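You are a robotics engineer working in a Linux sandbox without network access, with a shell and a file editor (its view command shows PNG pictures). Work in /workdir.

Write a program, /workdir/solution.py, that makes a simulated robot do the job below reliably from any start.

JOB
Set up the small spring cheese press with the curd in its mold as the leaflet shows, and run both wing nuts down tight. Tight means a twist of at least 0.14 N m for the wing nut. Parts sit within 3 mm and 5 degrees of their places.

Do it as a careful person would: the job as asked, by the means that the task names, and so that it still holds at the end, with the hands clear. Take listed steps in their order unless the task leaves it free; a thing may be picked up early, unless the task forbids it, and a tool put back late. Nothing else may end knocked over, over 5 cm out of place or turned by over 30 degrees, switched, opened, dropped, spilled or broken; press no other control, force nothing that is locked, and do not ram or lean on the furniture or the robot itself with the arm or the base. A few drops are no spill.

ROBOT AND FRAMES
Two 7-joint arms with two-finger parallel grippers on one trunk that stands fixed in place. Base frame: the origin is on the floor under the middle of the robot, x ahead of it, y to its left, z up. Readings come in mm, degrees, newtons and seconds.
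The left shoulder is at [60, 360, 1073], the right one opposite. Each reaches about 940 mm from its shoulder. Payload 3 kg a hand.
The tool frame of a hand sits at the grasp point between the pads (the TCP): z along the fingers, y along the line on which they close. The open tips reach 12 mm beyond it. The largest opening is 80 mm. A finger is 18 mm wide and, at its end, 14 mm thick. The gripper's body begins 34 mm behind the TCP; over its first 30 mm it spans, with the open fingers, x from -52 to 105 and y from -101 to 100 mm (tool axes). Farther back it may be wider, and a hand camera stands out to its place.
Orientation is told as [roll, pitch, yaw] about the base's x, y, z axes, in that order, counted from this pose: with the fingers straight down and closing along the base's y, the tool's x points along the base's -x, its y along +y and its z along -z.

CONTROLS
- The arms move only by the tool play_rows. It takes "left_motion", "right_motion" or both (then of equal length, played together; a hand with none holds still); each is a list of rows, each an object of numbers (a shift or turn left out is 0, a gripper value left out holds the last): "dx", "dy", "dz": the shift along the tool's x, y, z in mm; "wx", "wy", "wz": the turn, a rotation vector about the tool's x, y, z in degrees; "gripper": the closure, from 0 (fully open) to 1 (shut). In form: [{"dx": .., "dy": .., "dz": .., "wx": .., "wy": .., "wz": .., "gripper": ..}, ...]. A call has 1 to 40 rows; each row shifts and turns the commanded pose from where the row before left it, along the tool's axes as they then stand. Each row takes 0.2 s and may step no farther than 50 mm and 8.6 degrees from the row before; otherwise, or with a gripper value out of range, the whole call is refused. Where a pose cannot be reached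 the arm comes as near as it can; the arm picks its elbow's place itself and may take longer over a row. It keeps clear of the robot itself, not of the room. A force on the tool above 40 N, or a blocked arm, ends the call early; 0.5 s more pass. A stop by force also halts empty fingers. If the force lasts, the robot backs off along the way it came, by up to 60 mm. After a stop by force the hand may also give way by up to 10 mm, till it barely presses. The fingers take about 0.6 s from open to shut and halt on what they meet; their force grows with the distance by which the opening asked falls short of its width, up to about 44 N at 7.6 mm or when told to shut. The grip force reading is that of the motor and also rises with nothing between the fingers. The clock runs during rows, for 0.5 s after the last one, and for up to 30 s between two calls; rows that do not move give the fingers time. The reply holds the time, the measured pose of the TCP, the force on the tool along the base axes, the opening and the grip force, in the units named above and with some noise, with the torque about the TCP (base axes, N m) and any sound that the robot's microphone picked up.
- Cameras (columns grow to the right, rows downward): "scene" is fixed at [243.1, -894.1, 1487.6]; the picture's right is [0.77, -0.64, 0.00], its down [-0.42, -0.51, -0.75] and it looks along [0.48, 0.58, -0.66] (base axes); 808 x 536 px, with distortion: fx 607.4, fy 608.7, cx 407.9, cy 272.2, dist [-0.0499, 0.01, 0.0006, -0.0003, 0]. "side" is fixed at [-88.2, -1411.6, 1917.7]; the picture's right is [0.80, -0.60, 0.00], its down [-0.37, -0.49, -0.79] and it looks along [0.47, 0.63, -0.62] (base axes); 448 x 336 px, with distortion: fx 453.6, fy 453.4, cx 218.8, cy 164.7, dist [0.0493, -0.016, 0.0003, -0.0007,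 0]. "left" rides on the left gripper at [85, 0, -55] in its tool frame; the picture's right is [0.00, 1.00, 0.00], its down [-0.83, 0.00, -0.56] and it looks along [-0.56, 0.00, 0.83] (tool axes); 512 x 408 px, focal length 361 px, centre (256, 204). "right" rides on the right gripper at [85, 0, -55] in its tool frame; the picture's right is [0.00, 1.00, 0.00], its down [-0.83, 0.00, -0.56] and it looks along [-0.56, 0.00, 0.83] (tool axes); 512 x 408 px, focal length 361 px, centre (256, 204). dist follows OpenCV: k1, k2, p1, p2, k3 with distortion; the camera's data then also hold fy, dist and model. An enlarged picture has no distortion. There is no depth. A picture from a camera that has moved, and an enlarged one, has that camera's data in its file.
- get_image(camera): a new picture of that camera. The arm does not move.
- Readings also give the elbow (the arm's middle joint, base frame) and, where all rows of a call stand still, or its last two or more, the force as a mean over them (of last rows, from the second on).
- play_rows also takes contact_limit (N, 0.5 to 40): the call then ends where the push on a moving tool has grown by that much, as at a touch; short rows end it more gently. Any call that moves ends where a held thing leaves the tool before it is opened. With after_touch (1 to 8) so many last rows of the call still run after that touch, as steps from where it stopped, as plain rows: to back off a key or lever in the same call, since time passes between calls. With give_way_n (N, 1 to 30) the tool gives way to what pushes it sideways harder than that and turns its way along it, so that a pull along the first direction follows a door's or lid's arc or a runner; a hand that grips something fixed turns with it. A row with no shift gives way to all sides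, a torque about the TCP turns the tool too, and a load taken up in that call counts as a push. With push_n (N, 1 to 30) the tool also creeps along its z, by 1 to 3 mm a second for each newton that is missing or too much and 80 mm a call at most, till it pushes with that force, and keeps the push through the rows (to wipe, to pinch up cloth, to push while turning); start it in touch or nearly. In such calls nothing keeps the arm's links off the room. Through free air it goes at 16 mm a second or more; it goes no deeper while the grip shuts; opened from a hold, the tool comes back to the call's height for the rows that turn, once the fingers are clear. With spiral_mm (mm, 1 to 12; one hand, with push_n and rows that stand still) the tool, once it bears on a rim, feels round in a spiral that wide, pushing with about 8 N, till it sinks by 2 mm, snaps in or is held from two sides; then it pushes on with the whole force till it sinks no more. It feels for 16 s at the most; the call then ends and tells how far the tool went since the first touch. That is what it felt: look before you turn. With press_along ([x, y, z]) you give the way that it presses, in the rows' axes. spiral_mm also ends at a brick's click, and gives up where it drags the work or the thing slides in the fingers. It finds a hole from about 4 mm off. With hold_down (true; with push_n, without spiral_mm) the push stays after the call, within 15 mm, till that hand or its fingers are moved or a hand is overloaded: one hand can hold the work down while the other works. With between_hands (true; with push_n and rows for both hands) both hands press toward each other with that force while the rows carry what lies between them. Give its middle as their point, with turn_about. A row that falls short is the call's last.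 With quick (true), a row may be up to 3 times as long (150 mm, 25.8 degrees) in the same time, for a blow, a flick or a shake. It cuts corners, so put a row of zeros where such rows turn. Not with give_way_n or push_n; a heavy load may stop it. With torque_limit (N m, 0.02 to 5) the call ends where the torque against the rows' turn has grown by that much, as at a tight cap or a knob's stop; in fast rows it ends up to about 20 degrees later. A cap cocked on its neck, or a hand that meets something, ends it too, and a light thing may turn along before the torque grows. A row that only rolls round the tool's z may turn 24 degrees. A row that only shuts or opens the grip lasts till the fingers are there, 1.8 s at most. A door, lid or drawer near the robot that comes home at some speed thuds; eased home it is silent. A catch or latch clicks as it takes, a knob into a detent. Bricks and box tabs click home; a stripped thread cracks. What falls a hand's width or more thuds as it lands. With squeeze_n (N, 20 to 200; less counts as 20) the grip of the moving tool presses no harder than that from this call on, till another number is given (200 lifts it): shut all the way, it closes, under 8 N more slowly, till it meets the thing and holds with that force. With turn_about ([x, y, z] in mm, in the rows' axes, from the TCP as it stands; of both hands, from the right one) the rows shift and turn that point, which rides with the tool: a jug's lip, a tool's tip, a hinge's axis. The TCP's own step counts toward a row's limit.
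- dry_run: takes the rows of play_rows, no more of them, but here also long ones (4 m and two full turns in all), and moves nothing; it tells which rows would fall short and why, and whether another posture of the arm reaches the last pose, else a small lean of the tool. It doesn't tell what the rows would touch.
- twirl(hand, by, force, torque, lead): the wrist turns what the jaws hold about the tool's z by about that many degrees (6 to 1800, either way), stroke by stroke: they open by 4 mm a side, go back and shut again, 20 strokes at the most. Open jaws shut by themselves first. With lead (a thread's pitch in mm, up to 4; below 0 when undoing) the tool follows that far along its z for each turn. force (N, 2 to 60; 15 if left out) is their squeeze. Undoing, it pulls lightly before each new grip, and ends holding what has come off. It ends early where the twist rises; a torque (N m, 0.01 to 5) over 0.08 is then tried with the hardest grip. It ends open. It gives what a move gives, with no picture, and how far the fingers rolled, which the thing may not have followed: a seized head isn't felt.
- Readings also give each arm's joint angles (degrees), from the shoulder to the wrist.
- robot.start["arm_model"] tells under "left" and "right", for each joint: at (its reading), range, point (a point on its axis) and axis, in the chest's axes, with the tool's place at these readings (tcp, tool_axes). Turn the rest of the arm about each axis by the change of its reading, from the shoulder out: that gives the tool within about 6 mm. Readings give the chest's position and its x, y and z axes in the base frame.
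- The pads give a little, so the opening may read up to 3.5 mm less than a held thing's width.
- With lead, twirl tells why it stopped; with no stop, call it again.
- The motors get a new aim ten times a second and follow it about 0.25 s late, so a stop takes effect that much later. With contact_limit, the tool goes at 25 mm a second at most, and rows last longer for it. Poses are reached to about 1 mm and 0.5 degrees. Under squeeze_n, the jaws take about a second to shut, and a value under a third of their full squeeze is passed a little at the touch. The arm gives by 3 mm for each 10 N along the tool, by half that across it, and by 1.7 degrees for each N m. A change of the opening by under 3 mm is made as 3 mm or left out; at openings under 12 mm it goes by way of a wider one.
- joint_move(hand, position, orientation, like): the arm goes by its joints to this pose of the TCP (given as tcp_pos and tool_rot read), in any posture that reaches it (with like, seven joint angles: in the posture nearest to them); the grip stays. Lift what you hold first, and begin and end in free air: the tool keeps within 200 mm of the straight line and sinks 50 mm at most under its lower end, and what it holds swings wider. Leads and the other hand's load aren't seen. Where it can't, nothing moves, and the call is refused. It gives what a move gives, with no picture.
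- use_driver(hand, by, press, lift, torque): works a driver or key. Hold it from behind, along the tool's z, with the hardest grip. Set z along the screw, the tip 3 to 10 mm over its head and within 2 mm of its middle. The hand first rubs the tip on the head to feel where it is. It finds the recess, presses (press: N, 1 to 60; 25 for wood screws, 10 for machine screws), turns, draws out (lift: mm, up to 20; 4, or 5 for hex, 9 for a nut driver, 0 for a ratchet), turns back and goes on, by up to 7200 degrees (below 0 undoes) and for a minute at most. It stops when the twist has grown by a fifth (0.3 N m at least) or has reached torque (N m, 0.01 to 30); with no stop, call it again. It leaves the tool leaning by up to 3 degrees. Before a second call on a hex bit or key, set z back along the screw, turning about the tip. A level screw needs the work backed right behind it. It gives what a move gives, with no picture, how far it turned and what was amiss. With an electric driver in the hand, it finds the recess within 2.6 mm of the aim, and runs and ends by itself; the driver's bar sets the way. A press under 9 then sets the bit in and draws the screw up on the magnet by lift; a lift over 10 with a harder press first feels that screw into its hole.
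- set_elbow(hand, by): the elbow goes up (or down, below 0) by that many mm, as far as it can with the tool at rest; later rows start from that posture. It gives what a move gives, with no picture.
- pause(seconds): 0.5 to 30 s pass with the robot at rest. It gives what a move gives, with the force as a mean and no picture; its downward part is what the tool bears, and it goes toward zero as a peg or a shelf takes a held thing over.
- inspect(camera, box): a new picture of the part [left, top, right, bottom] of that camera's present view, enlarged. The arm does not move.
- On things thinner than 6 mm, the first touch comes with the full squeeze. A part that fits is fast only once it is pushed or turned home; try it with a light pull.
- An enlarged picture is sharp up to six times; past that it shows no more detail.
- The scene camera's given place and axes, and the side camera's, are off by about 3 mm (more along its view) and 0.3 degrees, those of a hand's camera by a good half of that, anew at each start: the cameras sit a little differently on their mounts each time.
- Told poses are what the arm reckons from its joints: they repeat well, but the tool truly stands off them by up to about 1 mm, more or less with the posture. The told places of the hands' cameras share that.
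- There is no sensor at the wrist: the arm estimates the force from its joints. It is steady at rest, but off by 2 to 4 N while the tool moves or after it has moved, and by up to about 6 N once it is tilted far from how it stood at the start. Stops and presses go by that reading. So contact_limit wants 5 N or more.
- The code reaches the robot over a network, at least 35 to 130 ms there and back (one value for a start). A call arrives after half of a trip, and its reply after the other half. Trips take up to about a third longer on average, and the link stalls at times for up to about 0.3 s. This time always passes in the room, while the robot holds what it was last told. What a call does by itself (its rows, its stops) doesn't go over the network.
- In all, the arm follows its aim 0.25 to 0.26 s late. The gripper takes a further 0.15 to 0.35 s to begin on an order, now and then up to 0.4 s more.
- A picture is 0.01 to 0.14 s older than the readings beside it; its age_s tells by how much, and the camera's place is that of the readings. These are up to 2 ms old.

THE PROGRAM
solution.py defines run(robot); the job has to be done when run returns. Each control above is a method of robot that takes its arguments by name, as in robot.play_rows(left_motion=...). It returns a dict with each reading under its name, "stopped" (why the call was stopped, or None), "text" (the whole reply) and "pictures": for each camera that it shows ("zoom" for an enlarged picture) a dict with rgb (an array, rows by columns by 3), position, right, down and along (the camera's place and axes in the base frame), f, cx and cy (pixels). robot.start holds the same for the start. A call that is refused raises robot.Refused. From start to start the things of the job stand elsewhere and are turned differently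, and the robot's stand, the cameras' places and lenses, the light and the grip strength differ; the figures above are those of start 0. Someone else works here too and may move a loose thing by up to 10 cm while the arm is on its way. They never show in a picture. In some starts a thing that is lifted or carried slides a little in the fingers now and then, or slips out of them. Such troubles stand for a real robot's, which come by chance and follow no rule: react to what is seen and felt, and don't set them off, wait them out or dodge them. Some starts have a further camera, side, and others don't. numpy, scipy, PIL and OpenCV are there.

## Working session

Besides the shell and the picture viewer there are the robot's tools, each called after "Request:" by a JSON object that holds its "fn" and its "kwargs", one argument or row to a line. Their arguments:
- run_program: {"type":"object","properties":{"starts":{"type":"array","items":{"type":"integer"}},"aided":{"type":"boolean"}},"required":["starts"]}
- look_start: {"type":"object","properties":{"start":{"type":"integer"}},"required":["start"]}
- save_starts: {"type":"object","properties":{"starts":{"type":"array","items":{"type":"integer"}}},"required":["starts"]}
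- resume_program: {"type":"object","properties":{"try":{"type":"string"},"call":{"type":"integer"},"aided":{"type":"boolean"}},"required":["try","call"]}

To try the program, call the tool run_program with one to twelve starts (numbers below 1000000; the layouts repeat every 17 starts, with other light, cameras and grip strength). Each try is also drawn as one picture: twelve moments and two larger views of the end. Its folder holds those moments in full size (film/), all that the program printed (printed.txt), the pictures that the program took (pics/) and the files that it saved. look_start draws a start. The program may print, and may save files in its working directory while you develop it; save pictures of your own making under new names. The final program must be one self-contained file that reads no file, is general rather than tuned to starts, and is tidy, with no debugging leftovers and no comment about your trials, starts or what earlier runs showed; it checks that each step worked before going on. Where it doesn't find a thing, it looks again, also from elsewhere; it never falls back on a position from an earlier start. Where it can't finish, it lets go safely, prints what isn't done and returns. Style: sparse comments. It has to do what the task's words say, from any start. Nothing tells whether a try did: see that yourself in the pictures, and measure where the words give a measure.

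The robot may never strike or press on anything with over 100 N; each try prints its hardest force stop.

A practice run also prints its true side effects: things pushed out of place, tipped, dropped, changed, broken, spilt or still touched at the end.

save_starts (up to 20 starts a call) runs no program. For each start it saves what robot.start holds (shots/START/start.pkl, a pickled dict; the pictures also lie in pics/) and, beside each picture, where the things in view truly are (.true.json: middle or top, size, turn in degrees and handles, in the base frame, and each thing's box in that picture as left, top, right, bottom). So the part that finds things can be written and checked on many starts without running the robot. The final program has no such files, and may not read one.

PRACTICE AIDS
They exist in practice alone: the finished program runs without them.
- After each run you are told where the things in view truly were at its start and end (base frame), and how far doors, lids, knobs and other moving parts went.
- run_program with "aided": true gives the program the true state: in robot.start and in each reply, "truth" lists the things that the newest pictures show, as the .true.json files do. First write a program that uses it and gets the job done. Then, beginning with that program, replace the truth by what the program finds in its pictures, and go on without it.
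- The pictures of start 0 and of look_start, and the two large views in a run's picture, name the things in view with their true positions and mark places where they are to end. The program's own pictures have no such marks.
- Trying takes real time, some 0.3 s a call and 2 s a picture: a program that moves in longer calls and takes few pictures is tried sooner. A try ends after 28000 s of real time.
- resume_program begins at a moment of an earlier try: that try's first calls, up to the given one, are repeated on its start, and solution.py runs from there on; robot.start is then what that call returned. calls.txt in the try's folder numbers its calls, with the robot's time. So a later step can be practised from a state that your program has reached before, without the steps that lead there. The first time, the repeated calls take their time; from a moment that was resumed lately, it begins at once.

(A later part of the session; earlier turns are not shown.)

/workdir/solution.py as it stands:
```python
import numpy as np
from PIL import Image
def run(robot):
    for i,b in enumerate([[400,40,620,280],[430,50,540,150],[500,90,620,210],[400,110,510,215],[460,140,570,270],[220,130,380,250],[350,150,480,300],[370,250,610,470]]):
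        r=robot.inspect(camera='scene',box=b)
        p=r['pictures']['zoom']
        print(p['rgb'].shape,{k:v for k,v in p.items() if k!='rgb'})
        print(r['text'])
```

View /workdir/dev/m0.png

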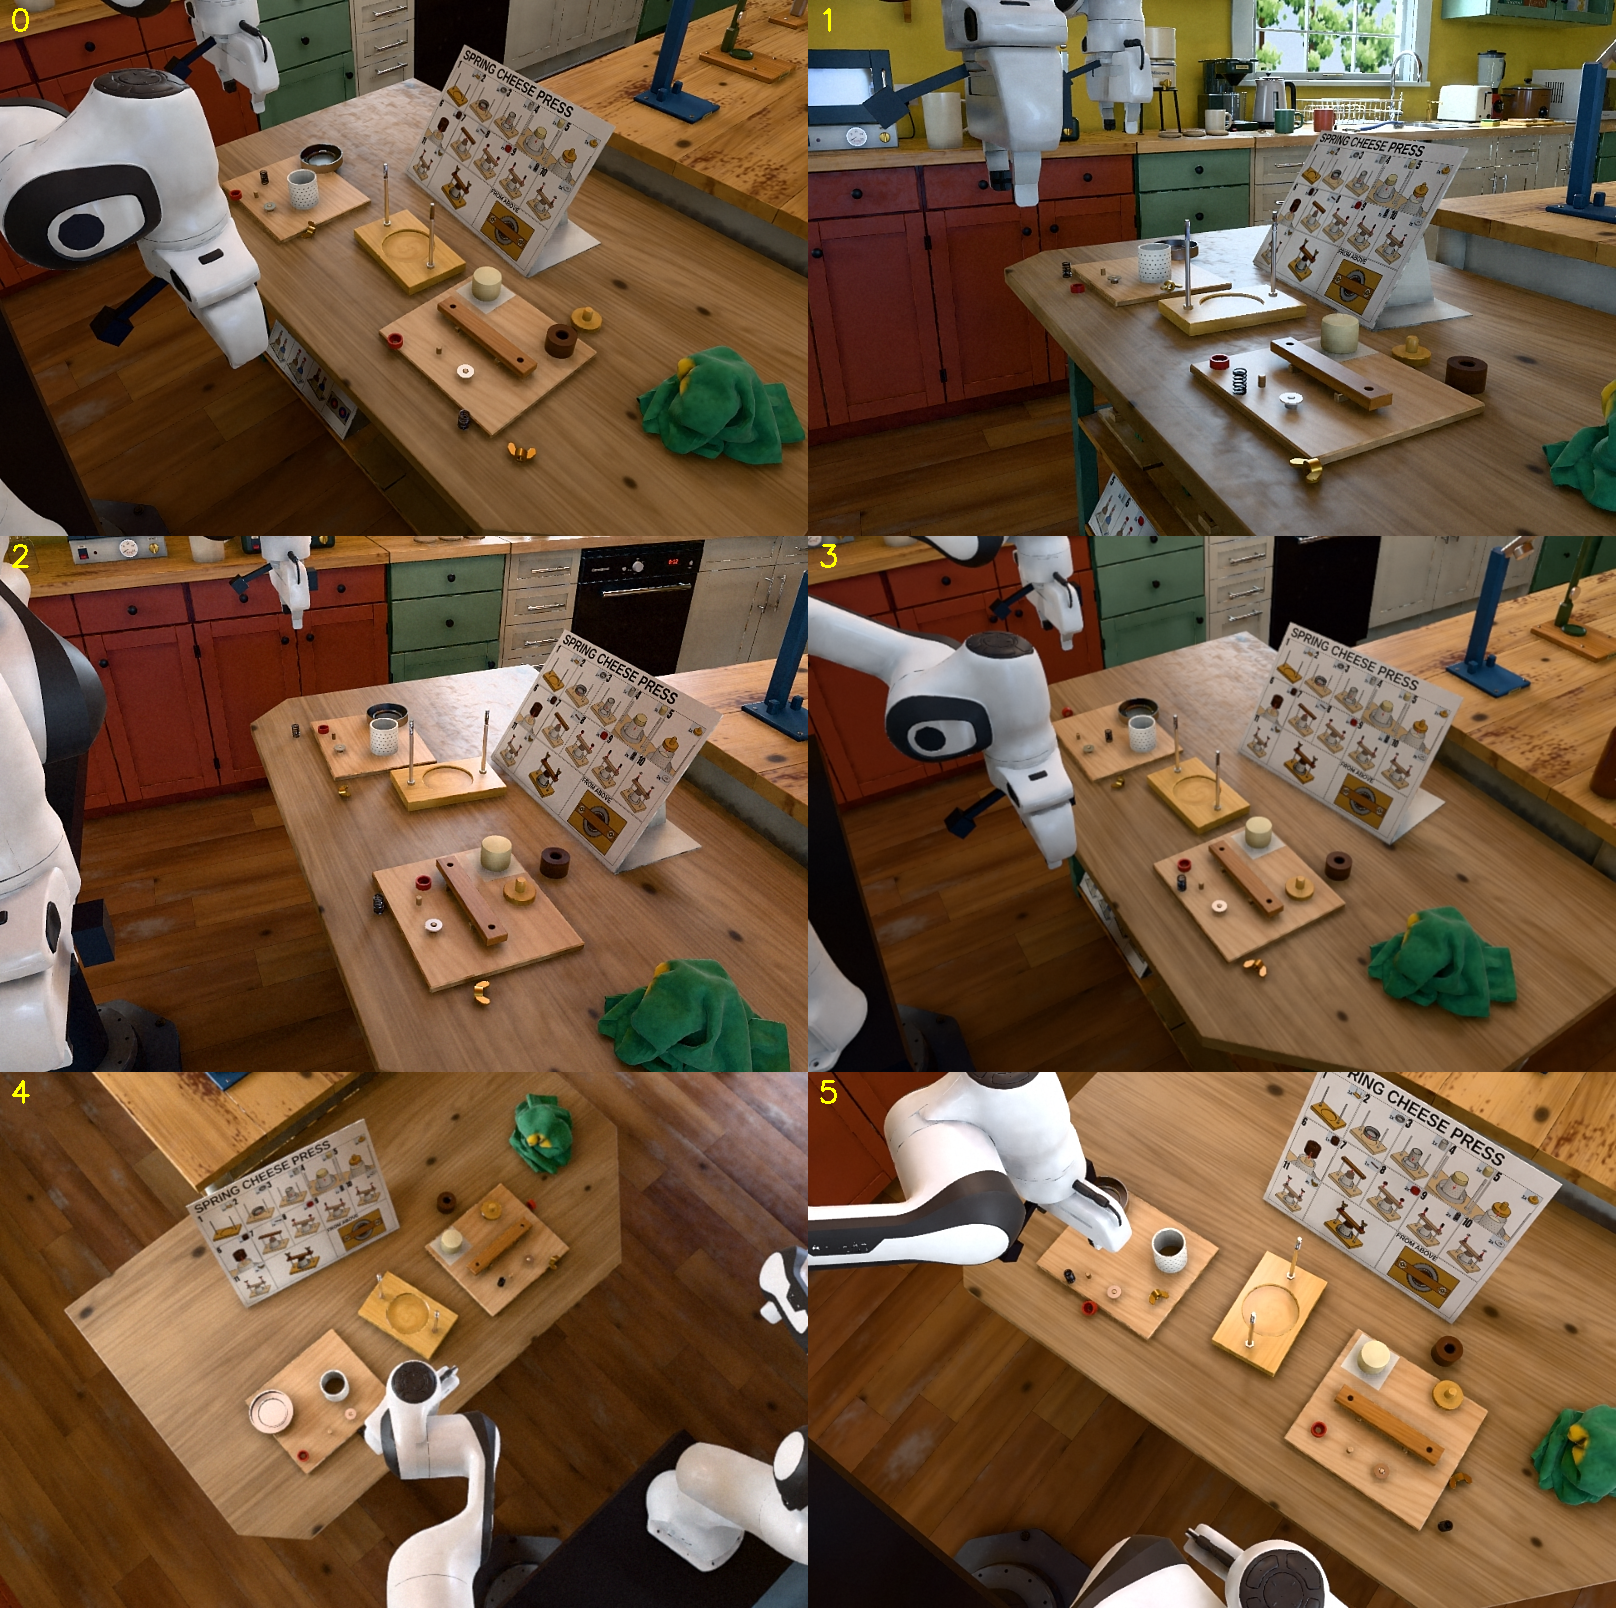

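View /workdir/dev/m1.png

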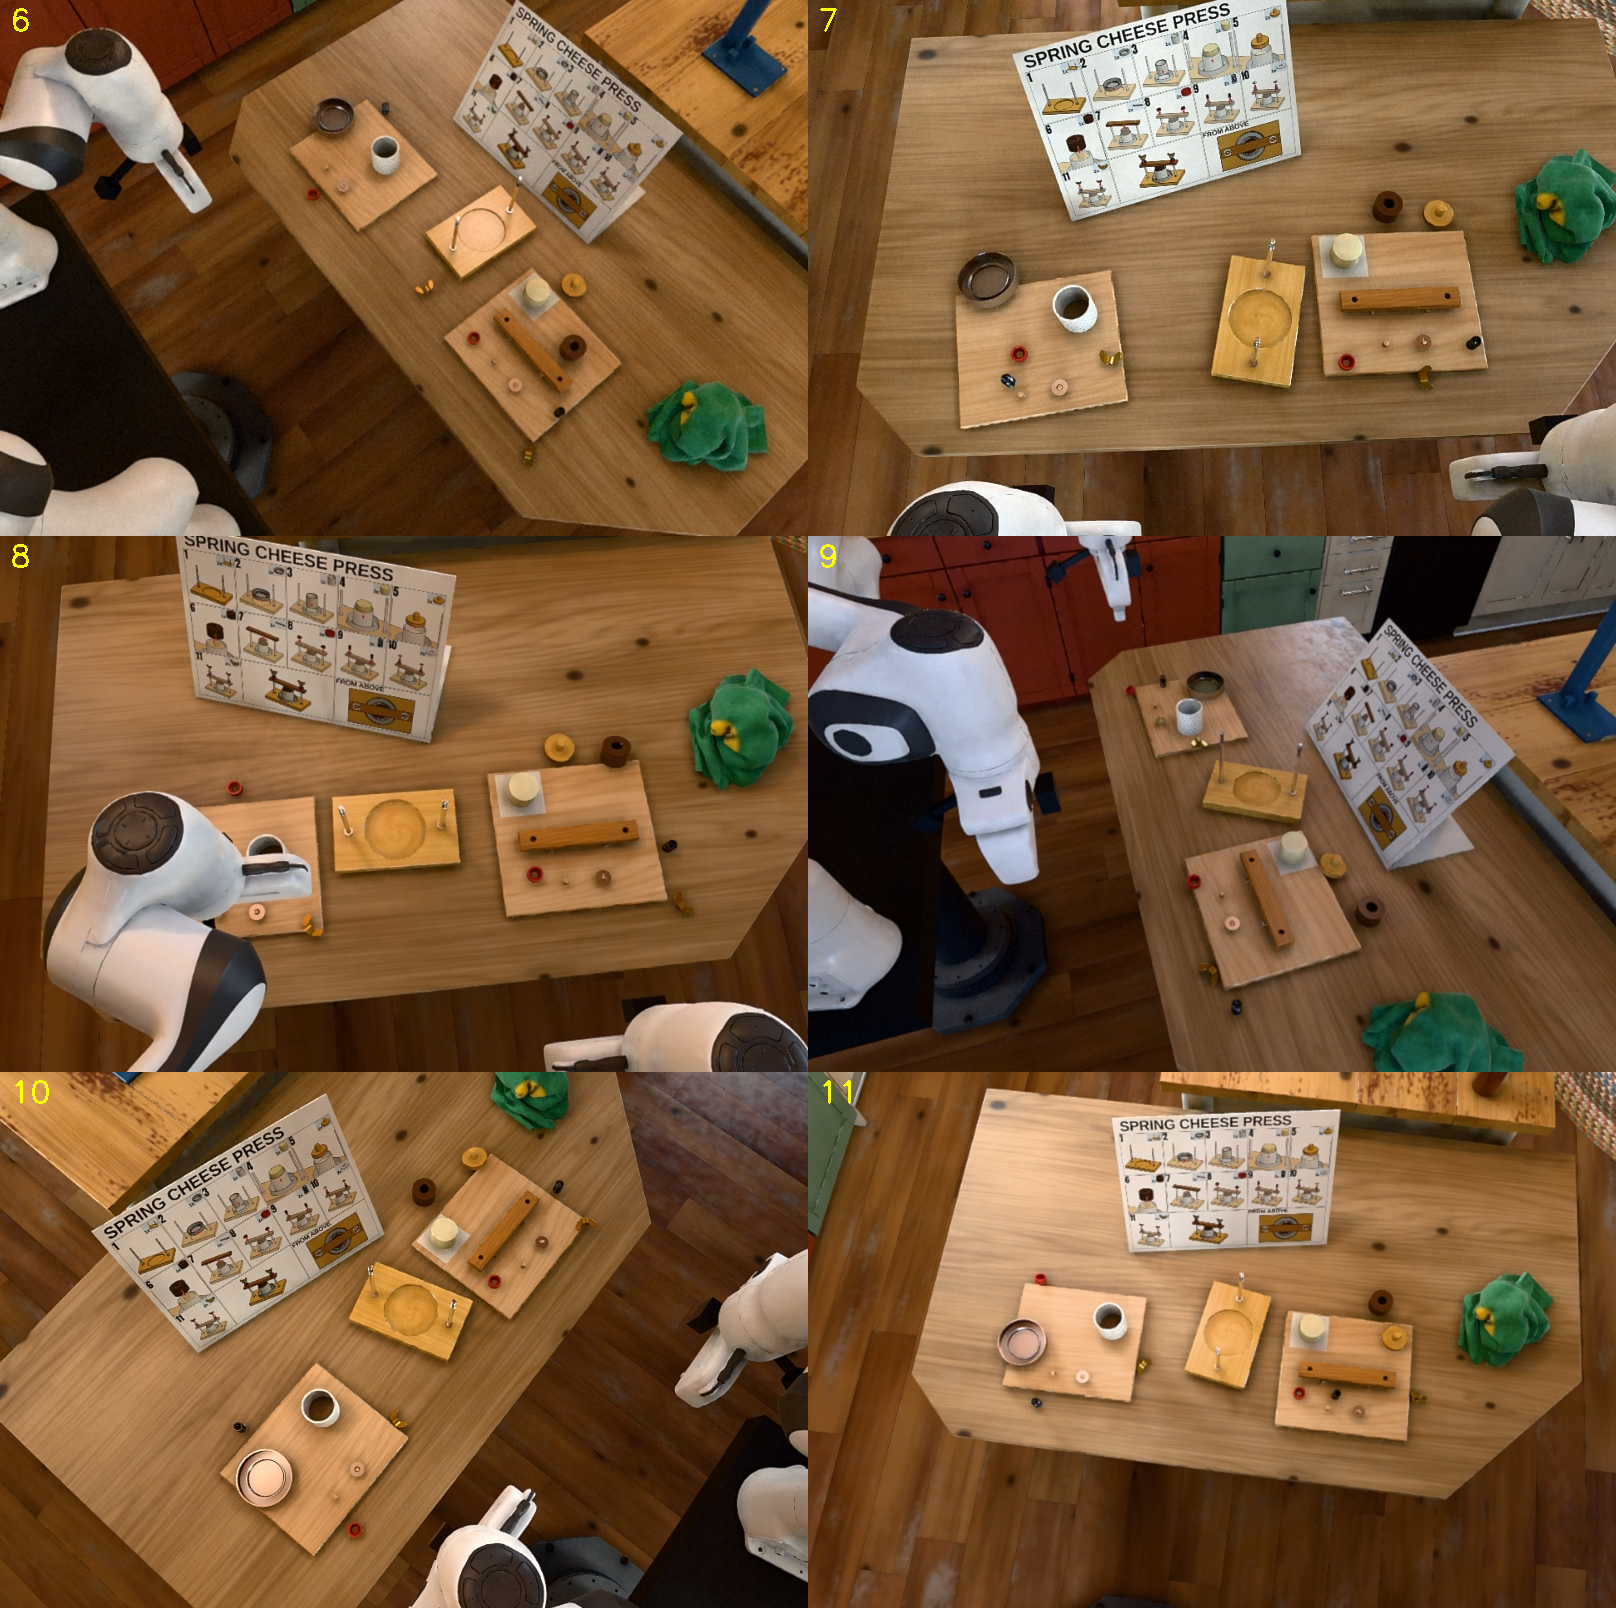

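View /workdir/dev/m2.png

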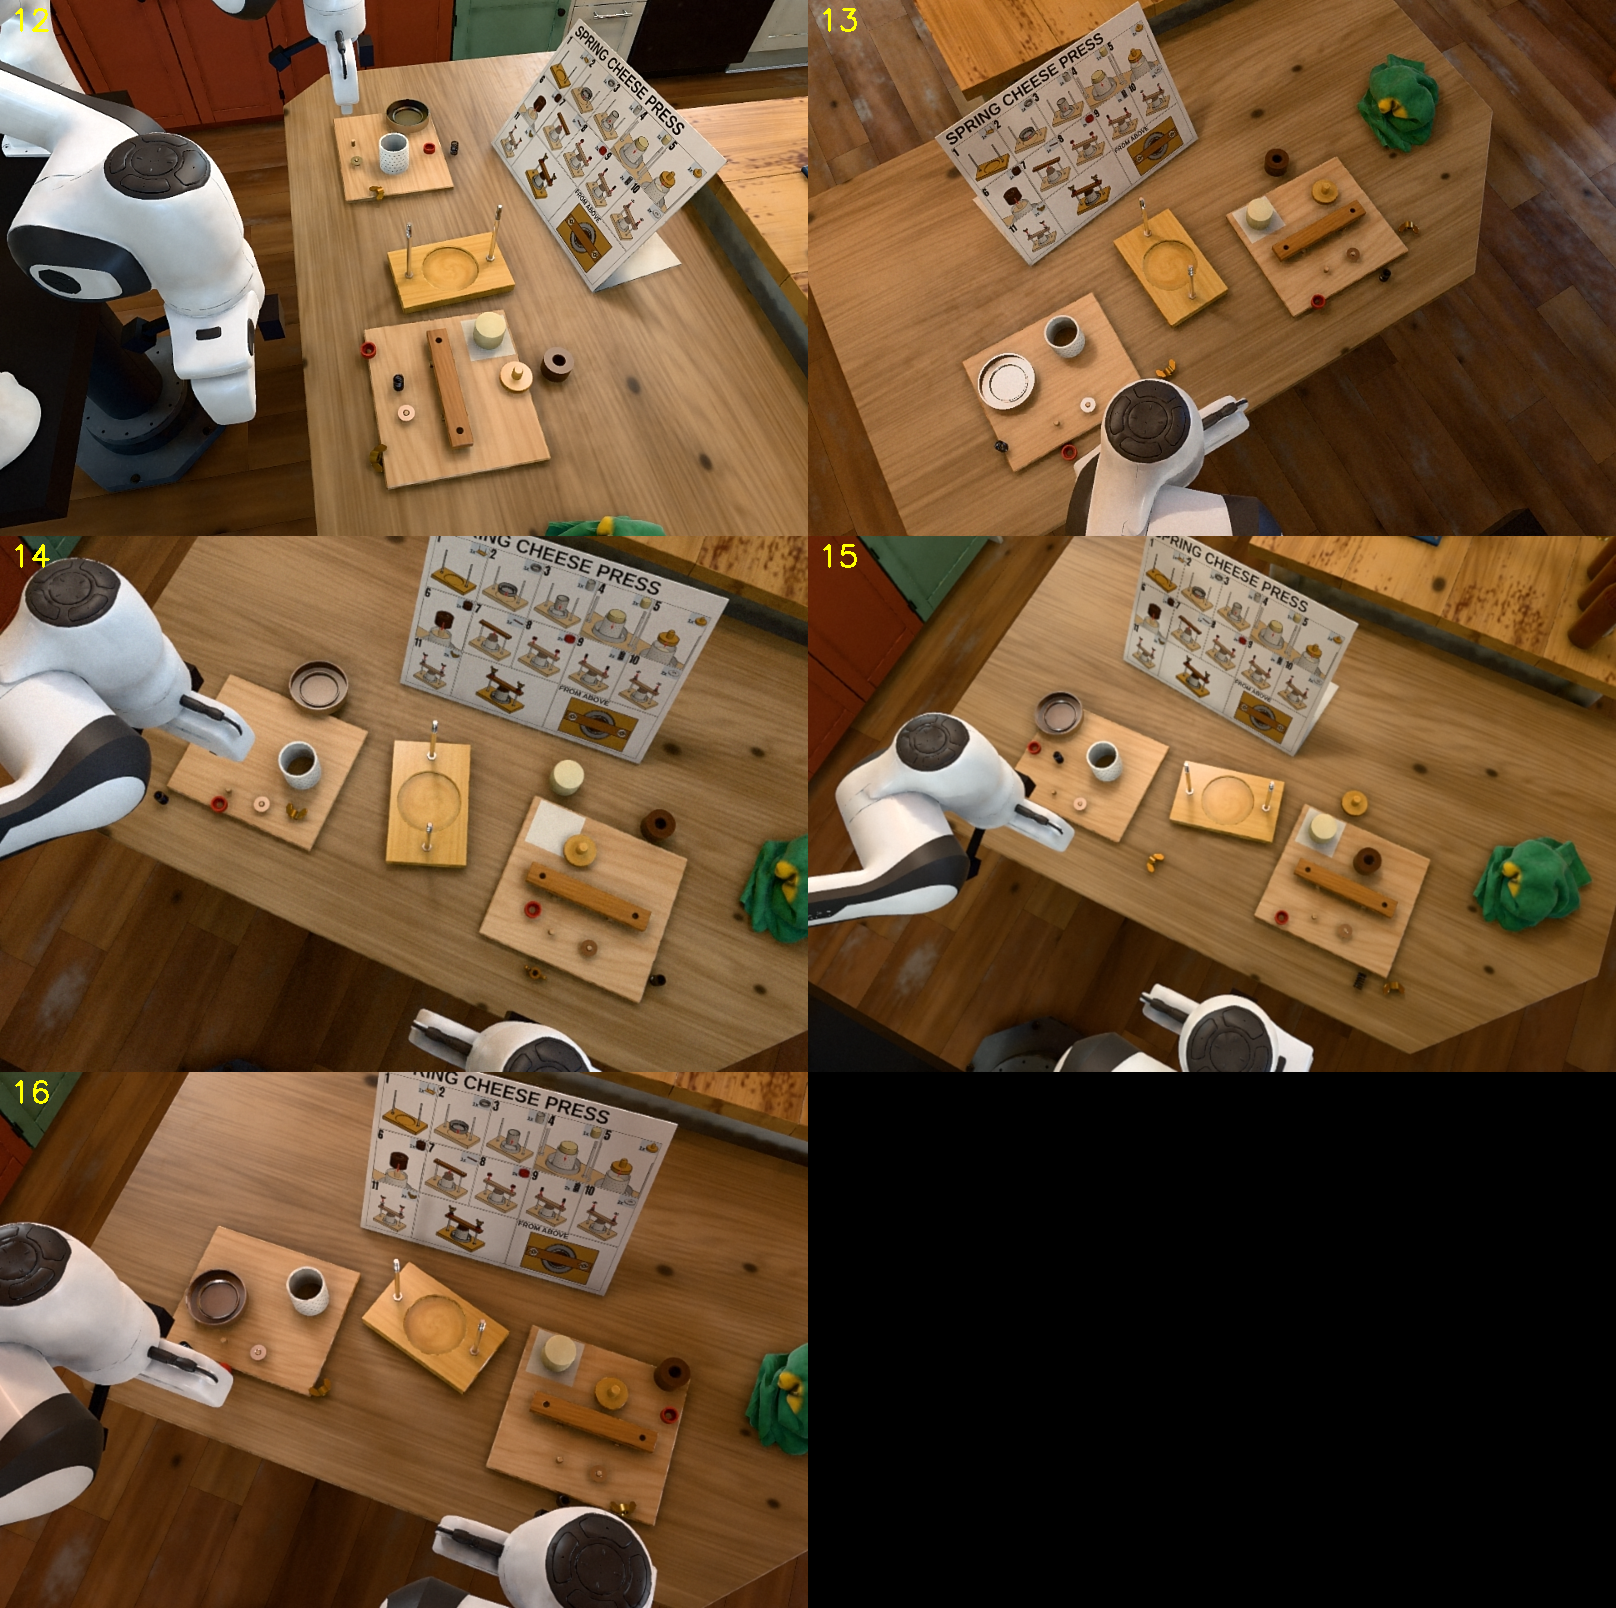

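```bash
cd /workdir; cat > dev/core0.py <<'EOF'
import time, pickle
import numpy as np, cv2
from scipy.spatial.transform import Rotation as Rot
R0=np.diag([-1.,1,-1])
def rpy2R(r): return Rot.from_euler('xyz',r,degrees=True).as_matrix()@R0
def R2rpy(R): return Rot.from_matrix(R@R0).as_euler('xyz',degrees=True)
def down(yaw,tilt=0):
    # tilt>0: camera side goes up
    return Rot.from_euler('z',yaw,degrees=True).as_matrix()@R0@Rot.from_euler('y',tilt,degrees=True).as_matrix()
class Arm:
    def __init__(s,robot,side,st):
        s.r=robot; s.side=side; s.st=st
    @property
    def p(s): return np.array(s.st['last'][s.side+'_tcp_pos'],float)
    @property
    def R(s): return rpy2R(s.st['last'][s.side+'_tool_rot'])
    def get(s,k): return s.st['last'][s.side+'_'+k]
    def rows(s,p,R,step=30,turn=8,p0=None,Ra=None):
        p0=s.p if p0 is None else p0; Ra=s.R if Ra is None else Ra
        w=Rot.from_matrix(Ra.T@R).as_rotvec(degrees=True)
        n=max(1,int(np.ceil(max(np.linalg.norm(p-p0)/step,np.linalg.norm(w)/turn))))
        out=[];Rc=Ra
        for i in range(n):
            d=Rc.T@(p-p0)/n
            out.append(dict(dx=float(d[0]),dy=float(d[1]),dz=float(d[2]),wx=float(w[0]/n),wy=float(w[1]/n),wz=float(w[2]/n)))
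            Rc=Rc@Rot.from_rotvec(w/n,degrees=True).as_matrix()
        return out
    def play(s,rows,**k):
        t=time.time()
        for i in range(0,len(rows),40):
            r=s.r.play_rows(**{s.side+'_motion':rows[i:i+40]},**k)
            s.st['last']=r
            if r['stopped']: print('STOP',r['stopped']); break
        s.st['dt']=time.time()-t
        return r
    def go(s,p,R=None,step=30,turn=8,**k):
        p=np.array(p,float); R=s.R if R is None else R
        r=s.play(s.rows(p,R,step,turn),**k)
        e=Rot.from_matrix(R.T@s.R).as_rotvec(degrees=True)
        print(s.side,'go',p.round(1),'err',(s.p-p).round(1),e.round(1),'F',s.get('wrist_force'),'w',s.get('grip_width'),'t',r['time'],'real %.1f'%s.st['dt'],'q',s.get('joint angles'))
        return r
    def grip(s,w,**k):
        r=s.play([dict(gripper=float(np.clip(1-w/80,0,1)))],**k)
        print(s.side,'grip',w,'->',s.get('grip_width'),s.get('gripper_force'),'F',s.get('wrist_force'),'t',r['time'])
        return r
def proj(c,P):
    d=np.asarray(P,float)-c['position']
    z=d@c['along']
    return np.stack([c['cx']+c['f']*(d@c['right'])/z,c['cy']+c['f']*(d@c['down'])/z],-1)
EOF
cat dev/core0.py > solution.py; cat >> solution.py <<'EOF'
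def run(robot):
    import os
    print(os.getcwd(), os.cpu_count())
    st={'last':robot.start}
    L,Rr=Arm(robot,'left',st),Arm(robot,'right',st)
    r=L.go([600,250,1060],down(0))
    print(r['text']); print(r.keys(), type(r['pictures']), list(r['pictures']))
    r=Rr.go([560,-410,1000],down(0))
    t=time.time(); r=robot.get_image(camera='right'); print('img',time.time()-t, r.keys(), r['text'])
    for yaw in (0,50,140):
        Rr.go([620,-420,1000],down(yaw))
        c=robot.start['pictures']['scene']
        u=proj(c,Rr.p+[0,0,60])
        t=time.time(); r=robot.inspect(camera='scene',box=[int(u[0]-140),int(u[1]-93),int(u[0]+140),int(u[1]+93)]); print('zoom',time.time()-t)
    for tilt in (0,):
        Rr.go([660,-600,850],down(90))
        c=robot.get_image(camera='right')['pictures']['right']
        print({k:v for k,v in c.items() if k!='rgb'})
        u=proj(c,[654,-640,753])
        t=time.time(); r=robot.inspect(camera='right',box=[int(u[0]-64),int(u[1]-51),int(u[0]+64),int(u[1]+51)]); print('zoom',time.time()-t, r['text'])
        print({k:(v if k!='rgb' else v.shape) for k,v in r['pictures']['zoom'].items()})
    print(robot.dry_run(right_motion=[dict(dz=-100),dict(dy=-400)]))
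    print(robot.dry_run(right_motion=[dict(dz=-100),dict(dy=400)]))
EOF
```

```text
(no output)
```

Request:
{"fn": "run_program", "kwargs": {
  "starts": [1]
}}

```text
start 1: the program ran to its end; ended at 14 s after 14 calls; force stops 0; side effects: none; picture: runs/003_start1/film.png
truly, at the start (base frame, mm): spring press base middle [797.0, -119.0, 825.0], turned -3.0 degrees; whey dish middle [869.0, 241.0, 768.0], turned 70.0 degrees; cheese mold middle [759.0, 94.0, 787.0], turned -62.0 degrees; drained curd middle [839.0, -335.0, 778.0], turned -90.0 degrees; maple follower middle [917.0, -390.0, 761.0], turned 162.0 degrees; walnut pusher middle [915.0, -484.0, 760.0], turned 170.0 degrees; oak crossbar middle [755.0, -415.0, 774.0], turned -90.0 degrees; spring cup middle [623.0, 125.0, 750.0], turned 60.0 degrees; press spring middle [633.0, 224.0, 759.0], turned -15.0 degrees; wide washer middle [685.0, 105.0, 766.0], turned -90.0 degrees; spring cup middle [670.0, -310.0, 762.0], turned -170.0 degrees; press spring middle [653.0, -388.0, 771.0], turned -98.0 degrees; wide washer middle [685.0, -445.0, 766.0], turned -90.0 degrees; wing nut middle [751.0, 10.0, 765.0], turned -4.0 degrees; wing nut middle [629.0, -553.0, 753.0], turned -95.0 degrees; cheese mold board middle [760.0, 135.0, 758.0], turned -90.0 degrees
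truly, at the end (base frame, mm): spring press base middle [797.0, -119.0, 825.0], turned -3.0 degrees; whey dish middle [869.0, 241.0, 768.0], turned 70.0 degrees; cheese mold middle [759.0, 94.0, 787.0], turned -62.0 degrees; drained curd middle [839.0, -335.0, 778.0], turned -90.0 degrees; maple follower middle [917.0, -390.0, 761.0], turned 162.0 degrees; walnut pusher middle [915.0, -484.0, 760.0], turned 170.0 degrees; oak crossbar middle [755.0, -415.0, 774.0], turned -90.0 degrees; spring cup middle [623.0, 125.0, 750.0], turned 60.0 degrees; press spring middle [633.0, 224.0, 759.0], turned -15.0 degrees; wide washer middle [685.0, 105.0, 766.0], turned -90.0 degrees; spring cup middle [670.0, -310.0, 762.0], turned -170.0 degrees; press spring middle [653.0, -388.0, 771.0], turned -98.0 degrees; wide washer middle [685.0, -445.0, 766.0], turned -90.0 degrees; wing nut middle [751.0, 10.0, 765.0], turned -4.0 degrees; wing nut middle [629.0, -553.0, 753.0], turned -95.0 degrees; curd board middle [760.0, -415.0, 758.0], turned -90.0 degrees
sition: [0.1, -0.2, 1072.9]
chest axes: [[1.0, 0.0001, -0.0001], [-0.0001, 1.0, 0.0001], [0.0001, -0.0001, 1.0]]
dict_keys(['stopped', 'text', 'time', 'left_tcp_pos', 'left_tool_rot', 'left_wrist_force', 'left_moment', 'left_grip_width', 'left_gripper_force', 'left_joint angles', 'left_elbow', 'right_tcp_pos', 'right_tool_rot', 'right_wrist_force', 'right_moment', 'right_grip_width', 'right_gripper_force', 'right_joint angles', 'right_elbow', "left joints allow a turn about the tool's z of", 'chest position', 'chest axes', 'pictures']) <class 'dict'> []
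right go [ 560. -410. 1000.] err [-0.3  0.  -0.1] [0.  0.2 0. ] F [0.5, -0.3, 0.9] w 79.9 t 3.9 real 1.1 q [-9.7, -2.5, 4.0, 132.8, 0.2, 49.9, -5.8]
img 0.5939345359802246 dict_keys(['stopped', 'text', 'taken', 'pictures']) taken
right go [ 620. -420. 1000.] err [ 0.3 -0.1 -0.1] [0.  0.1 0. ] F [-0.4, -0.2, 1.0] w 79.9 t 5.2 real 0.9 q [-9.7, 7.2, 3.7, 120.4, -0.6, 52.5, -5.7]
zoom 1.238908290863037
right go [ 620. -420. 1000.] err [ 0.1 -0.5  0. ] [ 0.3 -0.2  0. ] F [-0.5, 0.6, 1.1] w 79.9 t 7.5 real 1.3 q [-12.2, 7.0, 6.2, 120.9, -0.9, 51.8, -55.6]
zoom 0.7736515998840332
right go [ 620. -420. 1000.] err [-0.1 -0.6  0.7] [ 0.1 -0.1  0. ] F [0.1, 0.5, 1.6] w 79.9 t 10.6 real 1.9 q [-16.8, 7.2, 10.8, 120.5, -1.5, 52.4, -145.1]
zoom 0.9879732131958008
right go [ 660. -600.  850.] err [ 0.2 -0.7  0.1] [-0.1  0.  -0. ] F [0.7, 0.7, 0.4] w 79.9 t 13.1 real 1.4 q [-21.0, 33.5, -0.9, 105.2, 0.7, 41.5, -112.3]
{'position': array([ 660.2, -686.5,  905.5]), 'right': array([-1.0e+00, -9.0e-04,  2.7e-03]), 'down': array([8.000e-04, 8.273e-01, 5.618e-01]), 'along': array([-0.0028,  0.5618, -0.8273]), 'f': 361.0, 'cx': 256.0, 'cy': 204.0, 'age_s': 0.026}
zoom 0.34714484214782715 4.00 times; it has an f, cx and cy of its own
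{'position': array([ 660.2, -686.3,  905.3]), 'right': array([-1.    , -0.0014,  0.0027]), 'down': array([3.000e-04, 8.274e-01, 5.617e-01]), 'along': array([-0.0031,  0.5617, -0.8274]), 'f': 1444.0, 'cx': 204.0, 'cy': 652.0, 'age_s': 0.043, 'rgb': (408, 512, 3)}
{'stopped': None, 'text': 'right hand would fall short: row 2 (row 2: the arm is stretched; short by 234.0 mm and 0.0 degrees; no clear posture reaches the last pose from here)', 'right hand would fall short': 'row 2 (row 2: the arm is stretched; short by 234.0 mm and 0.0 degrees; no clear posture reaches the last pose from here)', 'pictures': {}}
{'stopped': None, 'text': 'every row is in reach', 'every row is in reach': '', 'pictures': {}}
```

```bash
cd /workdir; head -30 runs/003_start1/printed.txt | cut -c1-250; ls runs/003_start1/pics; python3 - <<'EOF'
import cv2,numpy as np,glob
f=sorted(glob.glob('runs/003_start1/pics/*zoom.png'))
ims=[cv2.imread(x) for x in f]
ims=[cv2.resize(i,(808,539)) if i.shape[1]==808 else cv2.copyMakeBorder(i,0,539-408,0,808-512,0) for i in ims]
cv2.imwrite('dev/v.png',np.vstack([np.hstack(ims[:2]),np.hstack(ims[2:4])]))
EOF
```

```text
/workdir/runs/003_start1 2
left go [ 600.  250. 1060.] err [ 0.   0.6 -0.2] [ 0.   0.  -0.1] F [-0.2, 1.4, -0.6] w 79.9 t 2.2 real 1.5 q [17.8, 1.2, -6.4, 118.8, 0.2, 59.9, 11.4]
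time: 2.2
left_tcp_pos: [600.0, 250.6, 1059.8]
left_tool_rot: [0.0, 0.0, 0.1]
left_wrist_force: [-0.2, 1.4, -0.6]
left_moment: [-0.04, -0.14, -0.11]
left_grip_width: 79.9
left_gripper_force: 0.0
left_joint angles: [17.8, 1.2, -6.4, 118.8, 0.2, 59.9, 11.4]
left_elbow: [147.0, 342.1, 1387.0]
right_tcp_pos: [411.8, -406.2, 1016.1]
right_tool_rot: [0.0, 0.0, 0.0]
right_wrist_force: [0.7, 0.7, -0.3]
right_moment: [-0.02, 0.11, -0.1]
right_grip_width: 79.9
right_gripper_force: 0.0
right_joint angles: [-10.1, -30.7, 2.6, 157.4, 1.7, 53.3, -8.8]
right_elbow: [-28.0, -340.0, 1386.8]
left joints allow a turn about the tool's z of: [220.0, -100.0]
chest position: [0.1, -0.2, 1072.9]
chest axes: [[1.0, 0.0001, -0.0001], [-0.0001, 1.0, 0.0001], [0.0001, -0.0001, 1.0]]
dict_keys(['stopped', 'text', 'time', 'left_tcp_pos', 'left_tool_rot', 'left_wrist_force', 'left_moment', 'left_grip_width', 'left_gripper_force', 'left_joint angles', 'left_elbow', 'right_tcp_pos', 'right_tool_rot', 'right_wrist_force', 'right_momen
right go [ 560. -410. 1000.] err [-0.3  0.  -0.1] [0.  0.2 0. ] F [0.5, -0.3, 0.9] w 79.9 t 3.9 real 1.1 q [-9.7, -2.5, 4.0, 132.8, 0.2, 49.9, -5.8]
img 0.5939345359802246 dict_keys(['stopped', 'text', 'taken', 'pictures']) taken
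right go [ 620. -420. 1000.] err [ 0.3 -0.1 -0.1] [0.  0.1 0. ] F [-0.4, -0.2, 1.0] w 79.9 t 5.2 real 0.9 q [-9.7, 7.2, 3.7, 120.4, -0.6, 52.5, -5.7]
zoom 1.238908290863037
right go [ 620. -420. 1000.] err [ 0.1 -0.5  0. ] [ 0.3 -0.2  0. ] F [-0.5, 0.6, 1.1] w 79.9 t 7.5 real 1.3 q [-12.2, 7.0, 6.2, 120.9, -0.9, 51.8, -55.6]
zoom 0.7736515998840332
right go [ 620. -420. 1000.] err [-0.1 -0.6  0.7] [ 0.1 -0.1  0. ] F [0.1, 0.5, 1.6] w 79.9 t 10.6 real 1.9 q [-16.8, 7.2, 10.8, 120.5, -1.5, 52.4, -145.1]
000_left.json
000_left.png
000_right.json
000_right.png
000_scene.json
000_scene.png
000_side.json
000_side.png
003_right.json
003_right.png
006_zoom.json
006_zoom.png
008_zoom.json
008_zoom.png
011_zoom.json
011_zoom.png
013_right.json
013_right.png
014_zoom.json
014_zoom.png
```

View /workdir/dev/v.png

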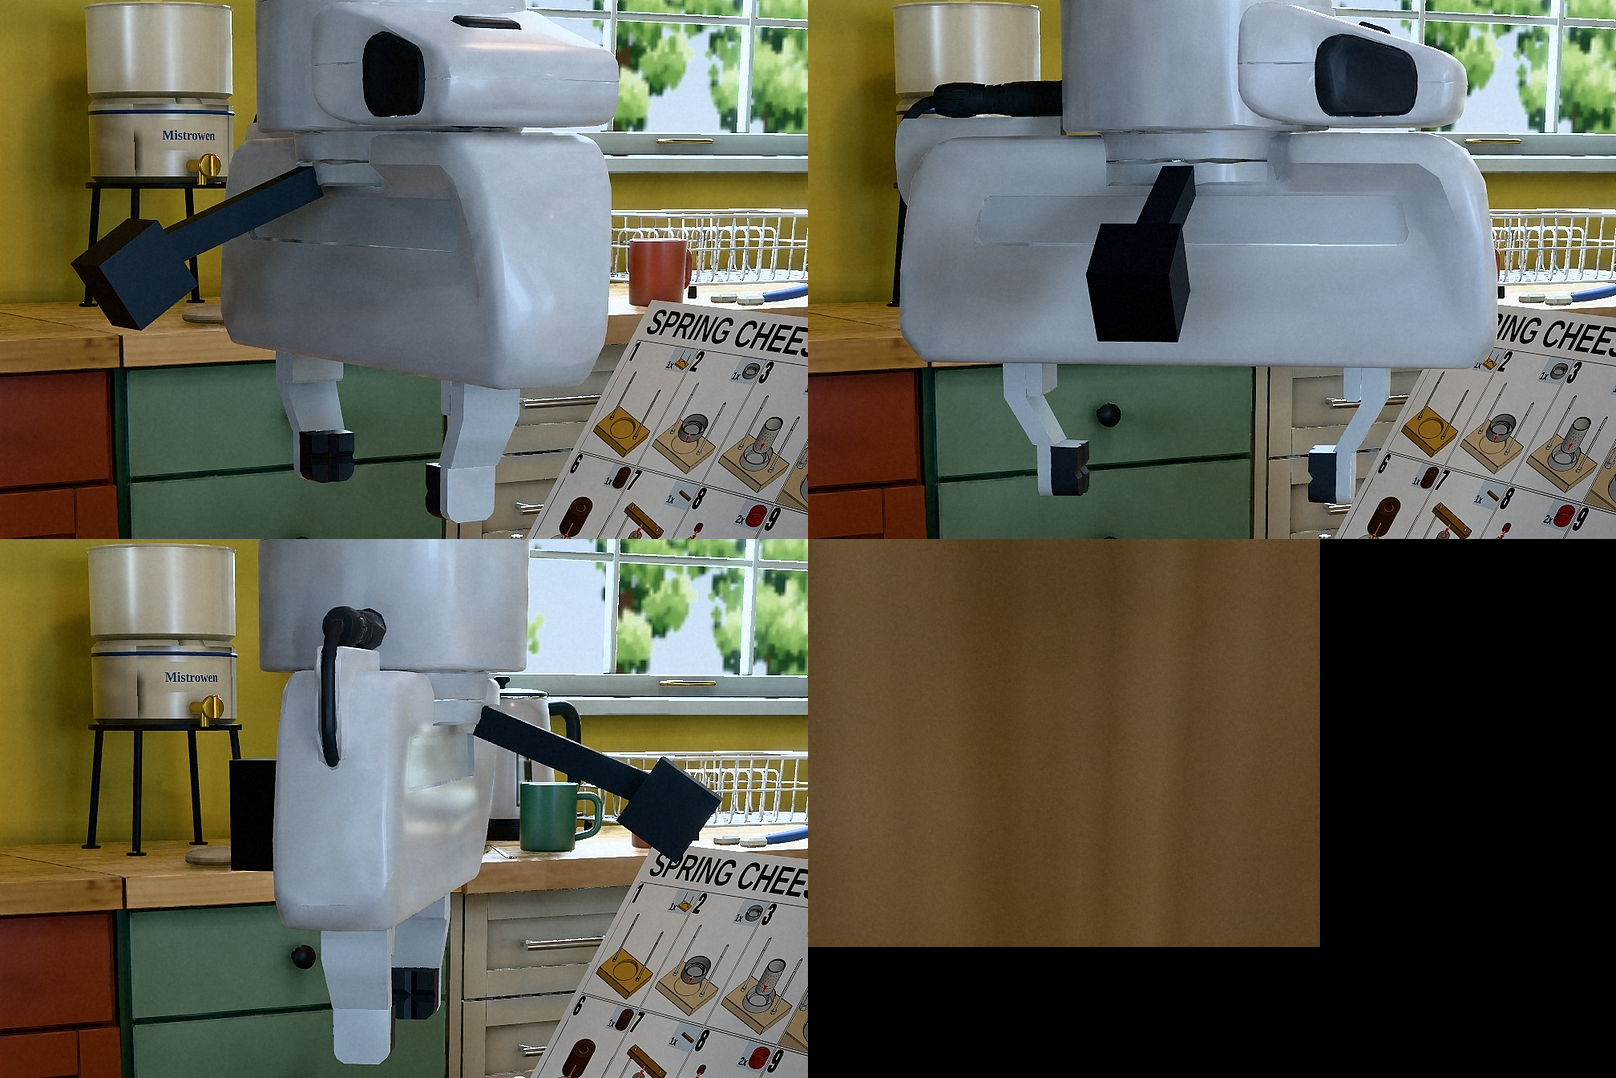

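```bash
cd /workdir; cat >> dev/core0.py <<'EOF'
def zoom(robot,cam,c,P,rad):
    u=proj(c,P); z=(np.asarray(P)-c['position'])@c['along']
    h=max(34,rad*c['f']/z); w=h*512/408
    b=[u[0]-w,u[1]-h,u[0]+w,u[1]+h]
    return robot.inspect(camera=cam,box=[int(round(x)) for x in b])['pictures']['zoom']
def viewpose(P,yaw,elev,dist,off=0):
    """camera looks at P from elevation elev (deg), heading yaw"""
    R=down(yaw,(90-elev)-34.15)
    al=R@np.array([-0.5614,0,0.8275])
    cam=np.array(P,float)-al*dist
    return cam-R@np.array([85,0,-55.]),R
EOF
cat dev/core0.py > solution.py; cat >> solution.py <<'EOF'
def run(robot):
    st={'last':robot.start}
    L,Rr=Arm(robot,'left',st),Arm(robot,'right',st)
    L.go([500,300,1060],down(0))
    out=[]
    def shots(A,name,P,rad,views):
        for yaw,el,d in views:
            p,R=viewpose(P,yaw,el,d)
            A.go(p,R)
            robot.pause(seconds=0.5)
            c=robot.get_image(camera=A.side)['pictures'][A.side]
            z=zoom(robot,A.side,c,P,rad); out.append((name,P,z))
    V=[(0,75,200),(0,40,230),(90,50,200),(-60,50,200)]
    Rr.go([600,-450,950],down(0))
    shots(Rr,'nut',[673,-625,753],24,[(0,88,170),(0,40,200),(90,50,170),(-60,50,170)])
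    shots(Rr,'washer',[685,-495,766],20,V)
    shots(Rr,'peg',[685,-435,764],20,V[:2])
    shots(Rr,'spring',[655,-419,771],20,V)
    shots(Rr,'cup',[685,-375,762],20,V)
    shots(Rr,'bar',[755,-390,778],26,V[:3])
    shots(Rr,'bar2',[755,-540,778],26,V[:3])
    V=[(0,65,200),(0,40,230),(50,50,200),(-50,50,200)]
    shots(Rr,'follower',[827,-531,773],34,V)
    shots(Rr,'pusher',[923,-520,760],34,[(0,50,230),(0,40,250),(-30,45,250)])
    shots(Rr,'curd',[839,-385,778],40,V)
    Rr.go([650,-300,1020],down(0))
    shots(Rr,'rod',[818,-275,892],20,[(0,60,180),(0,25,200),(60,40,200)])
    shots(Rr,'base',[814,-200,765],110,[(0,65,330),(30,50,340),(-10,45,340)])
    Rr.go([500,-450,1020],down(0))
    L.go([620,100,960],down(0))
    shots(L,'mold',[800,15,790],45,[(0,70,230),(0,40,250),(-50,55,230)])
    shots(L,'dish',[846,130,768],58,[(0,65,230),(0,40,250),(-50,55,230)])
    shots(L,'cupT',[706,234,757],20,[(0,70,200),(0,40,200),(-90,40,200),(60,40,200)])
    shots(L,'nut2',[694,-78,753],24,[(0,60,200),(-45,60,200),(-90,50,200)])
    pickle.dump(out,open('close.pkl','wb'))
EOF
```

```text
(no output)
```

Request:
{"fn": "run_program", "kwargs": {
  "starts": [3]
}}

```text
start 3: the program ran to its end; ended at 201 s after 221 calls; force stops 0; side effects: none; picture: runs/004_start3/film.png
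truly, at the start (base frame, mm): spring press base middle [814.0, -200.0, 825.0], turned -87.0 degrees; whey dish middle [846.0, 130.0, 768.0], turned -143.0 degrees; cheese mold middle [800.0, 15.0, 787.0], turned -90.0 degrees; drained curd middle [839.0, -385.0, 778.0], turned -90.0 degrees; maple follower middle [827.0, -531.0, 773.0], turned -79.0 degrees; walnut pusher middle [923.0, -520.0, 760.0], turned 13.0 degrees; oak crossbar middle [755.0, -465.0, 774.0], turned -90.0 degrees; spring cup middle [706.0, 234.0, 757.0], turned 179.0 degrees; press spring middle [741.0, 70.0, 771.0], turned -29.0 degrees; wide washer middle [685.0, 55.0, 766.0], turned -90.0 degrees; spring cup middle [685.0, -375.0, 762.0], turned -90.0 degrees; press spring middle [655.0, -419.0, 771.0], turned -118.0 degrees; wide washer middle [685.0, -495.0, 766.0], turned -90.0 degrees; wing nut middle [694.0, -78.0, 753.0], turned -146.0 degrees; wing nut middle [673.0, -625.0, 753.0], turned -67.0 degrees; cheese mold board middle [760.0, 85.0, 758.0], turned -90.0 degrees
truly, at the end (base frame, mm): spring press base middle [814.0, -200.0, 825.0], turned -87.0 degrees; whey dish middle [846.0, 130.0, 768.0], turned -143.0 degrees; cheese mold middle [800.0, 15.0, 787.0], turned -90.0 degrees; drained curd middle [839.0, -385.0, 778.0], turned -90.0 degrees; maple follower middle [827.0, -531.0, 773.0], turned -79.0 degrees; walnut pusher middle [923.0, -520.0, 760.0], turned 13.0 degrees; oak crossbar middle [755.0, -465.0, 774.0], turned -90.0 degrees; spring cup middle [706.0, 234.0, 757.0], turned 179.0 degrees; wide washer middle [685.0, 55.0, 766.0], turned -90.0 degrees; spring cup middle [685.0, -375.0, 762.0], turned -90.0 degrees; press spring middle [655.0, -419.0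, 771.0], turned -118.0 degrees; wide washer middle [685.0, -495.0, 766.0], turned -90.0 degrees; wing nut middle [694.0, -78.0, 753.0], turned -146.0 degrees; wing nut middle [673.0, -625.0, 753.0], turned -67.0 degrees; cheese mold board middle [760.0, 85.0, 758.0], turned -90.0 degrees; curd board middle [760.0, -465.0, 758.0], turned -90.0 degrees
 -6.8, 72.2, -16.4]
right go [ 753.6 -189.3 1007.2] err [-0.2 -0.5 -0.7] [0.2 0.1 0.5] F [-0.2, -1.2, -0.2] w 80.1 t 148.9 real 1.1 q [9.8, 41.9, 4.6, 64.5, 1.0, 83.8, 23.7]
right go [ 500. -450. 1020.] err [ 1.5 -1.5 -1.7] [-0.3  0.   0. ] F [1.1, -0.6, -0.2] w 80.1 t 153.3 real 2.0 q [-6.1, -12.8, -5.6, 141.1, -1.2, 51.6, -10.8]
left go [620. 100. 960.] err [-0.5  0.1  0.1] [-0.1  0.1  0. ] F [-2.0, 1.7, 2.3] w 80.1 t 155.7 real 1.5 q [21.9, 18.8, 3.3, 110.4, -1.5, 51.0, 25.9]
left go [724.1  15.  910.4] err [-0.3  0.3 -0.1] [ 0.  -0.   0.2] F [-2.4, 0.0, 0.5] w 80.1 t 157.4 real 1.4 q [28.5, 39.5, -0.2, 88.5, -10.1, 39.9, 35.3]
left go [788.2  15.  951.2] err [-23.    0.2 -14.5] [  0.3 -10.6  -0.1] F [0.5, -0.7, 0.8] w 80.1 t 160.1 real 1.0 q [24.3, 72.8, 5.4, 20.2, -2.6, 91.6, 26.2]
left go [772.9  47.3 926. ] err [-0.5  0.   0.2] [0.2 0.2 0.2] F [-1.7, -2.9, 1.6] w 80.1 t 163.4 real 1.4 q [19.0, 54.6, 8.7, 55.9, -7.7, 70.9, -23.5]
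left go [780.9 130.  894.6] err [-0.1  0.9  0.3] [ 0.1 -0.2 -0.5] F [-3.2, -1.1, 1.1] w 80.1 t 166.5 real 1.4 q [19.5, 43.8, -1.8, 82.1, -2.2, 45.3, 20.2]
left go [834.2 130.  929.2] err [-22.9  -0.2 -14.8] [ -0.4 -10.9  -0. ] F [-0.3, -0.7, 1.2] w 80.1 t 169.0 real 1.0 q [16.7, 66.3, 0.3, 35.3, 0.8, 83.2, 16.7]
left go [818.9 162.3 904. ] err [-0.2 -0.4  0.6] [ 0.2 -0.1  0. ] F [-1.4, 0.2, 4.6] w 80.1 t 172.2 real 1.3 q [11.3, 57.5, 6.3, 53.7, -6.0, 69.7, -33.1]
left go [652.5 234.  857.5] err [-0.2  0.  -0.2] [-0.2 -0.3 -0.1] F [-1.6, -0.3, 0.1] w 80.1 t 175.4 real 1.4 q [18.9, 24.5, -6.7, 125.4, -2.6, 16.2, 15.8]
left go [709.9 234.  870.7] err [ 0.7  0.6 -1.1] [-0.1  0.3  0.2] F [-1.5, -3.7, 1.8] w 80.1 t 178.2 real 1.0 q [11.3, 42.6, -1.4, 83.1, 4.0, 70.3, 8.0]
left go [706.  230.1 870.7] err [ 0.2 -0.2  0.6] [-0.2 -0.2  0.1] F [-2.0, -1.0, 2.0] w 80.1 t 182.3 real 1.9 q [8.7, 35.4, 6.8, 97.7, -24.2, 53.4, -60.1]
left go [708.  237.4 870.7] err [-0.6  0.1 -0.4] [-0.2 -0.1 -0.5] F [-2.6, -0.1, 0.6] w 80.1 t 187.9 real 2.9 q [12.9, 36.6, -6.3, 95.4, 22.1, 56.5, 54.5]
left go [658.8 -78.  861.2] err [-1.1  0.9  1.1] [-0.1 -0.1  0.1] F [-1.7, -0.6, 1.2] w 80.1 t 192.7 real 2.2 q [36.5, 46.3, 0.2, 81.1, -3.5, 49.3, 38.7]
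left go [669.1 -53.1 861.2] err [-0.3 -0.4  0.6] [0.1 0.1 0.2] F [-1.2, -1.5, 0.5] w 80.1 t 195.7 real 1.1 q [25.9, 45.7, 10.3, 83.4, -8.7, 47.6, -6.6]
left go [694.  -62.1 865.7] err [ 0.3 -0.5 -0.1] [ 0.1 -0.2  0. ] F [-0.5, -0.8, 1.5] w 80.1 t 199.4 real 1.6 q [25.8, 56.8, 14.7, 61.6, -18.4, 66.9, -47.7]
```

```bash
cd /workdir; cat > dev/sheet.py <<'EOF'
import cv2,numpy as np
def sheet(ims,path,cols=4,size=None,labels=None):
    size=size or (ims[0].shape[1],ims[0].shape[0])
    t=[]
    for i,im in enumerate(ims):
        im=cv2.resize(np.ascontiguousarray(im),size,interpolation=cv2.INTER_AREA)
        if labels: cv2.putText(im,str(labels[i]),(3,14),0,0.5,(0,255,255),1)
        t.append(im)
    while len(t)%cols: t.append(np.zeros_like(t[0]))
    cv2.imwrite(path,np.vstack([np.hstack(t[i:i+cols]) for i in range(0,len(t),cols)]))
EOF
cp runs/004_start3/close.pkl dev/close3.pkl
python3 - <<'EOF'
import sys; sys.path.insert(0,'dev')
from sheet import sheet
import pickle
d=pickle.load(open('dev/close3.pkl','rb'))
ims=[z['rgb'][...,::-1] for n,P,z in d]; lb=[f'{i} {n}' for i,(n,P,z) in enumerate(d)]
print(len(d))
sheet(ims[:20],'dev/v.png',4,(420,335),lb[:20])
sheet(ims[24:],'dev/v2.png',5,(352,280),lb[24:])
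EOF
```

```text
54
```

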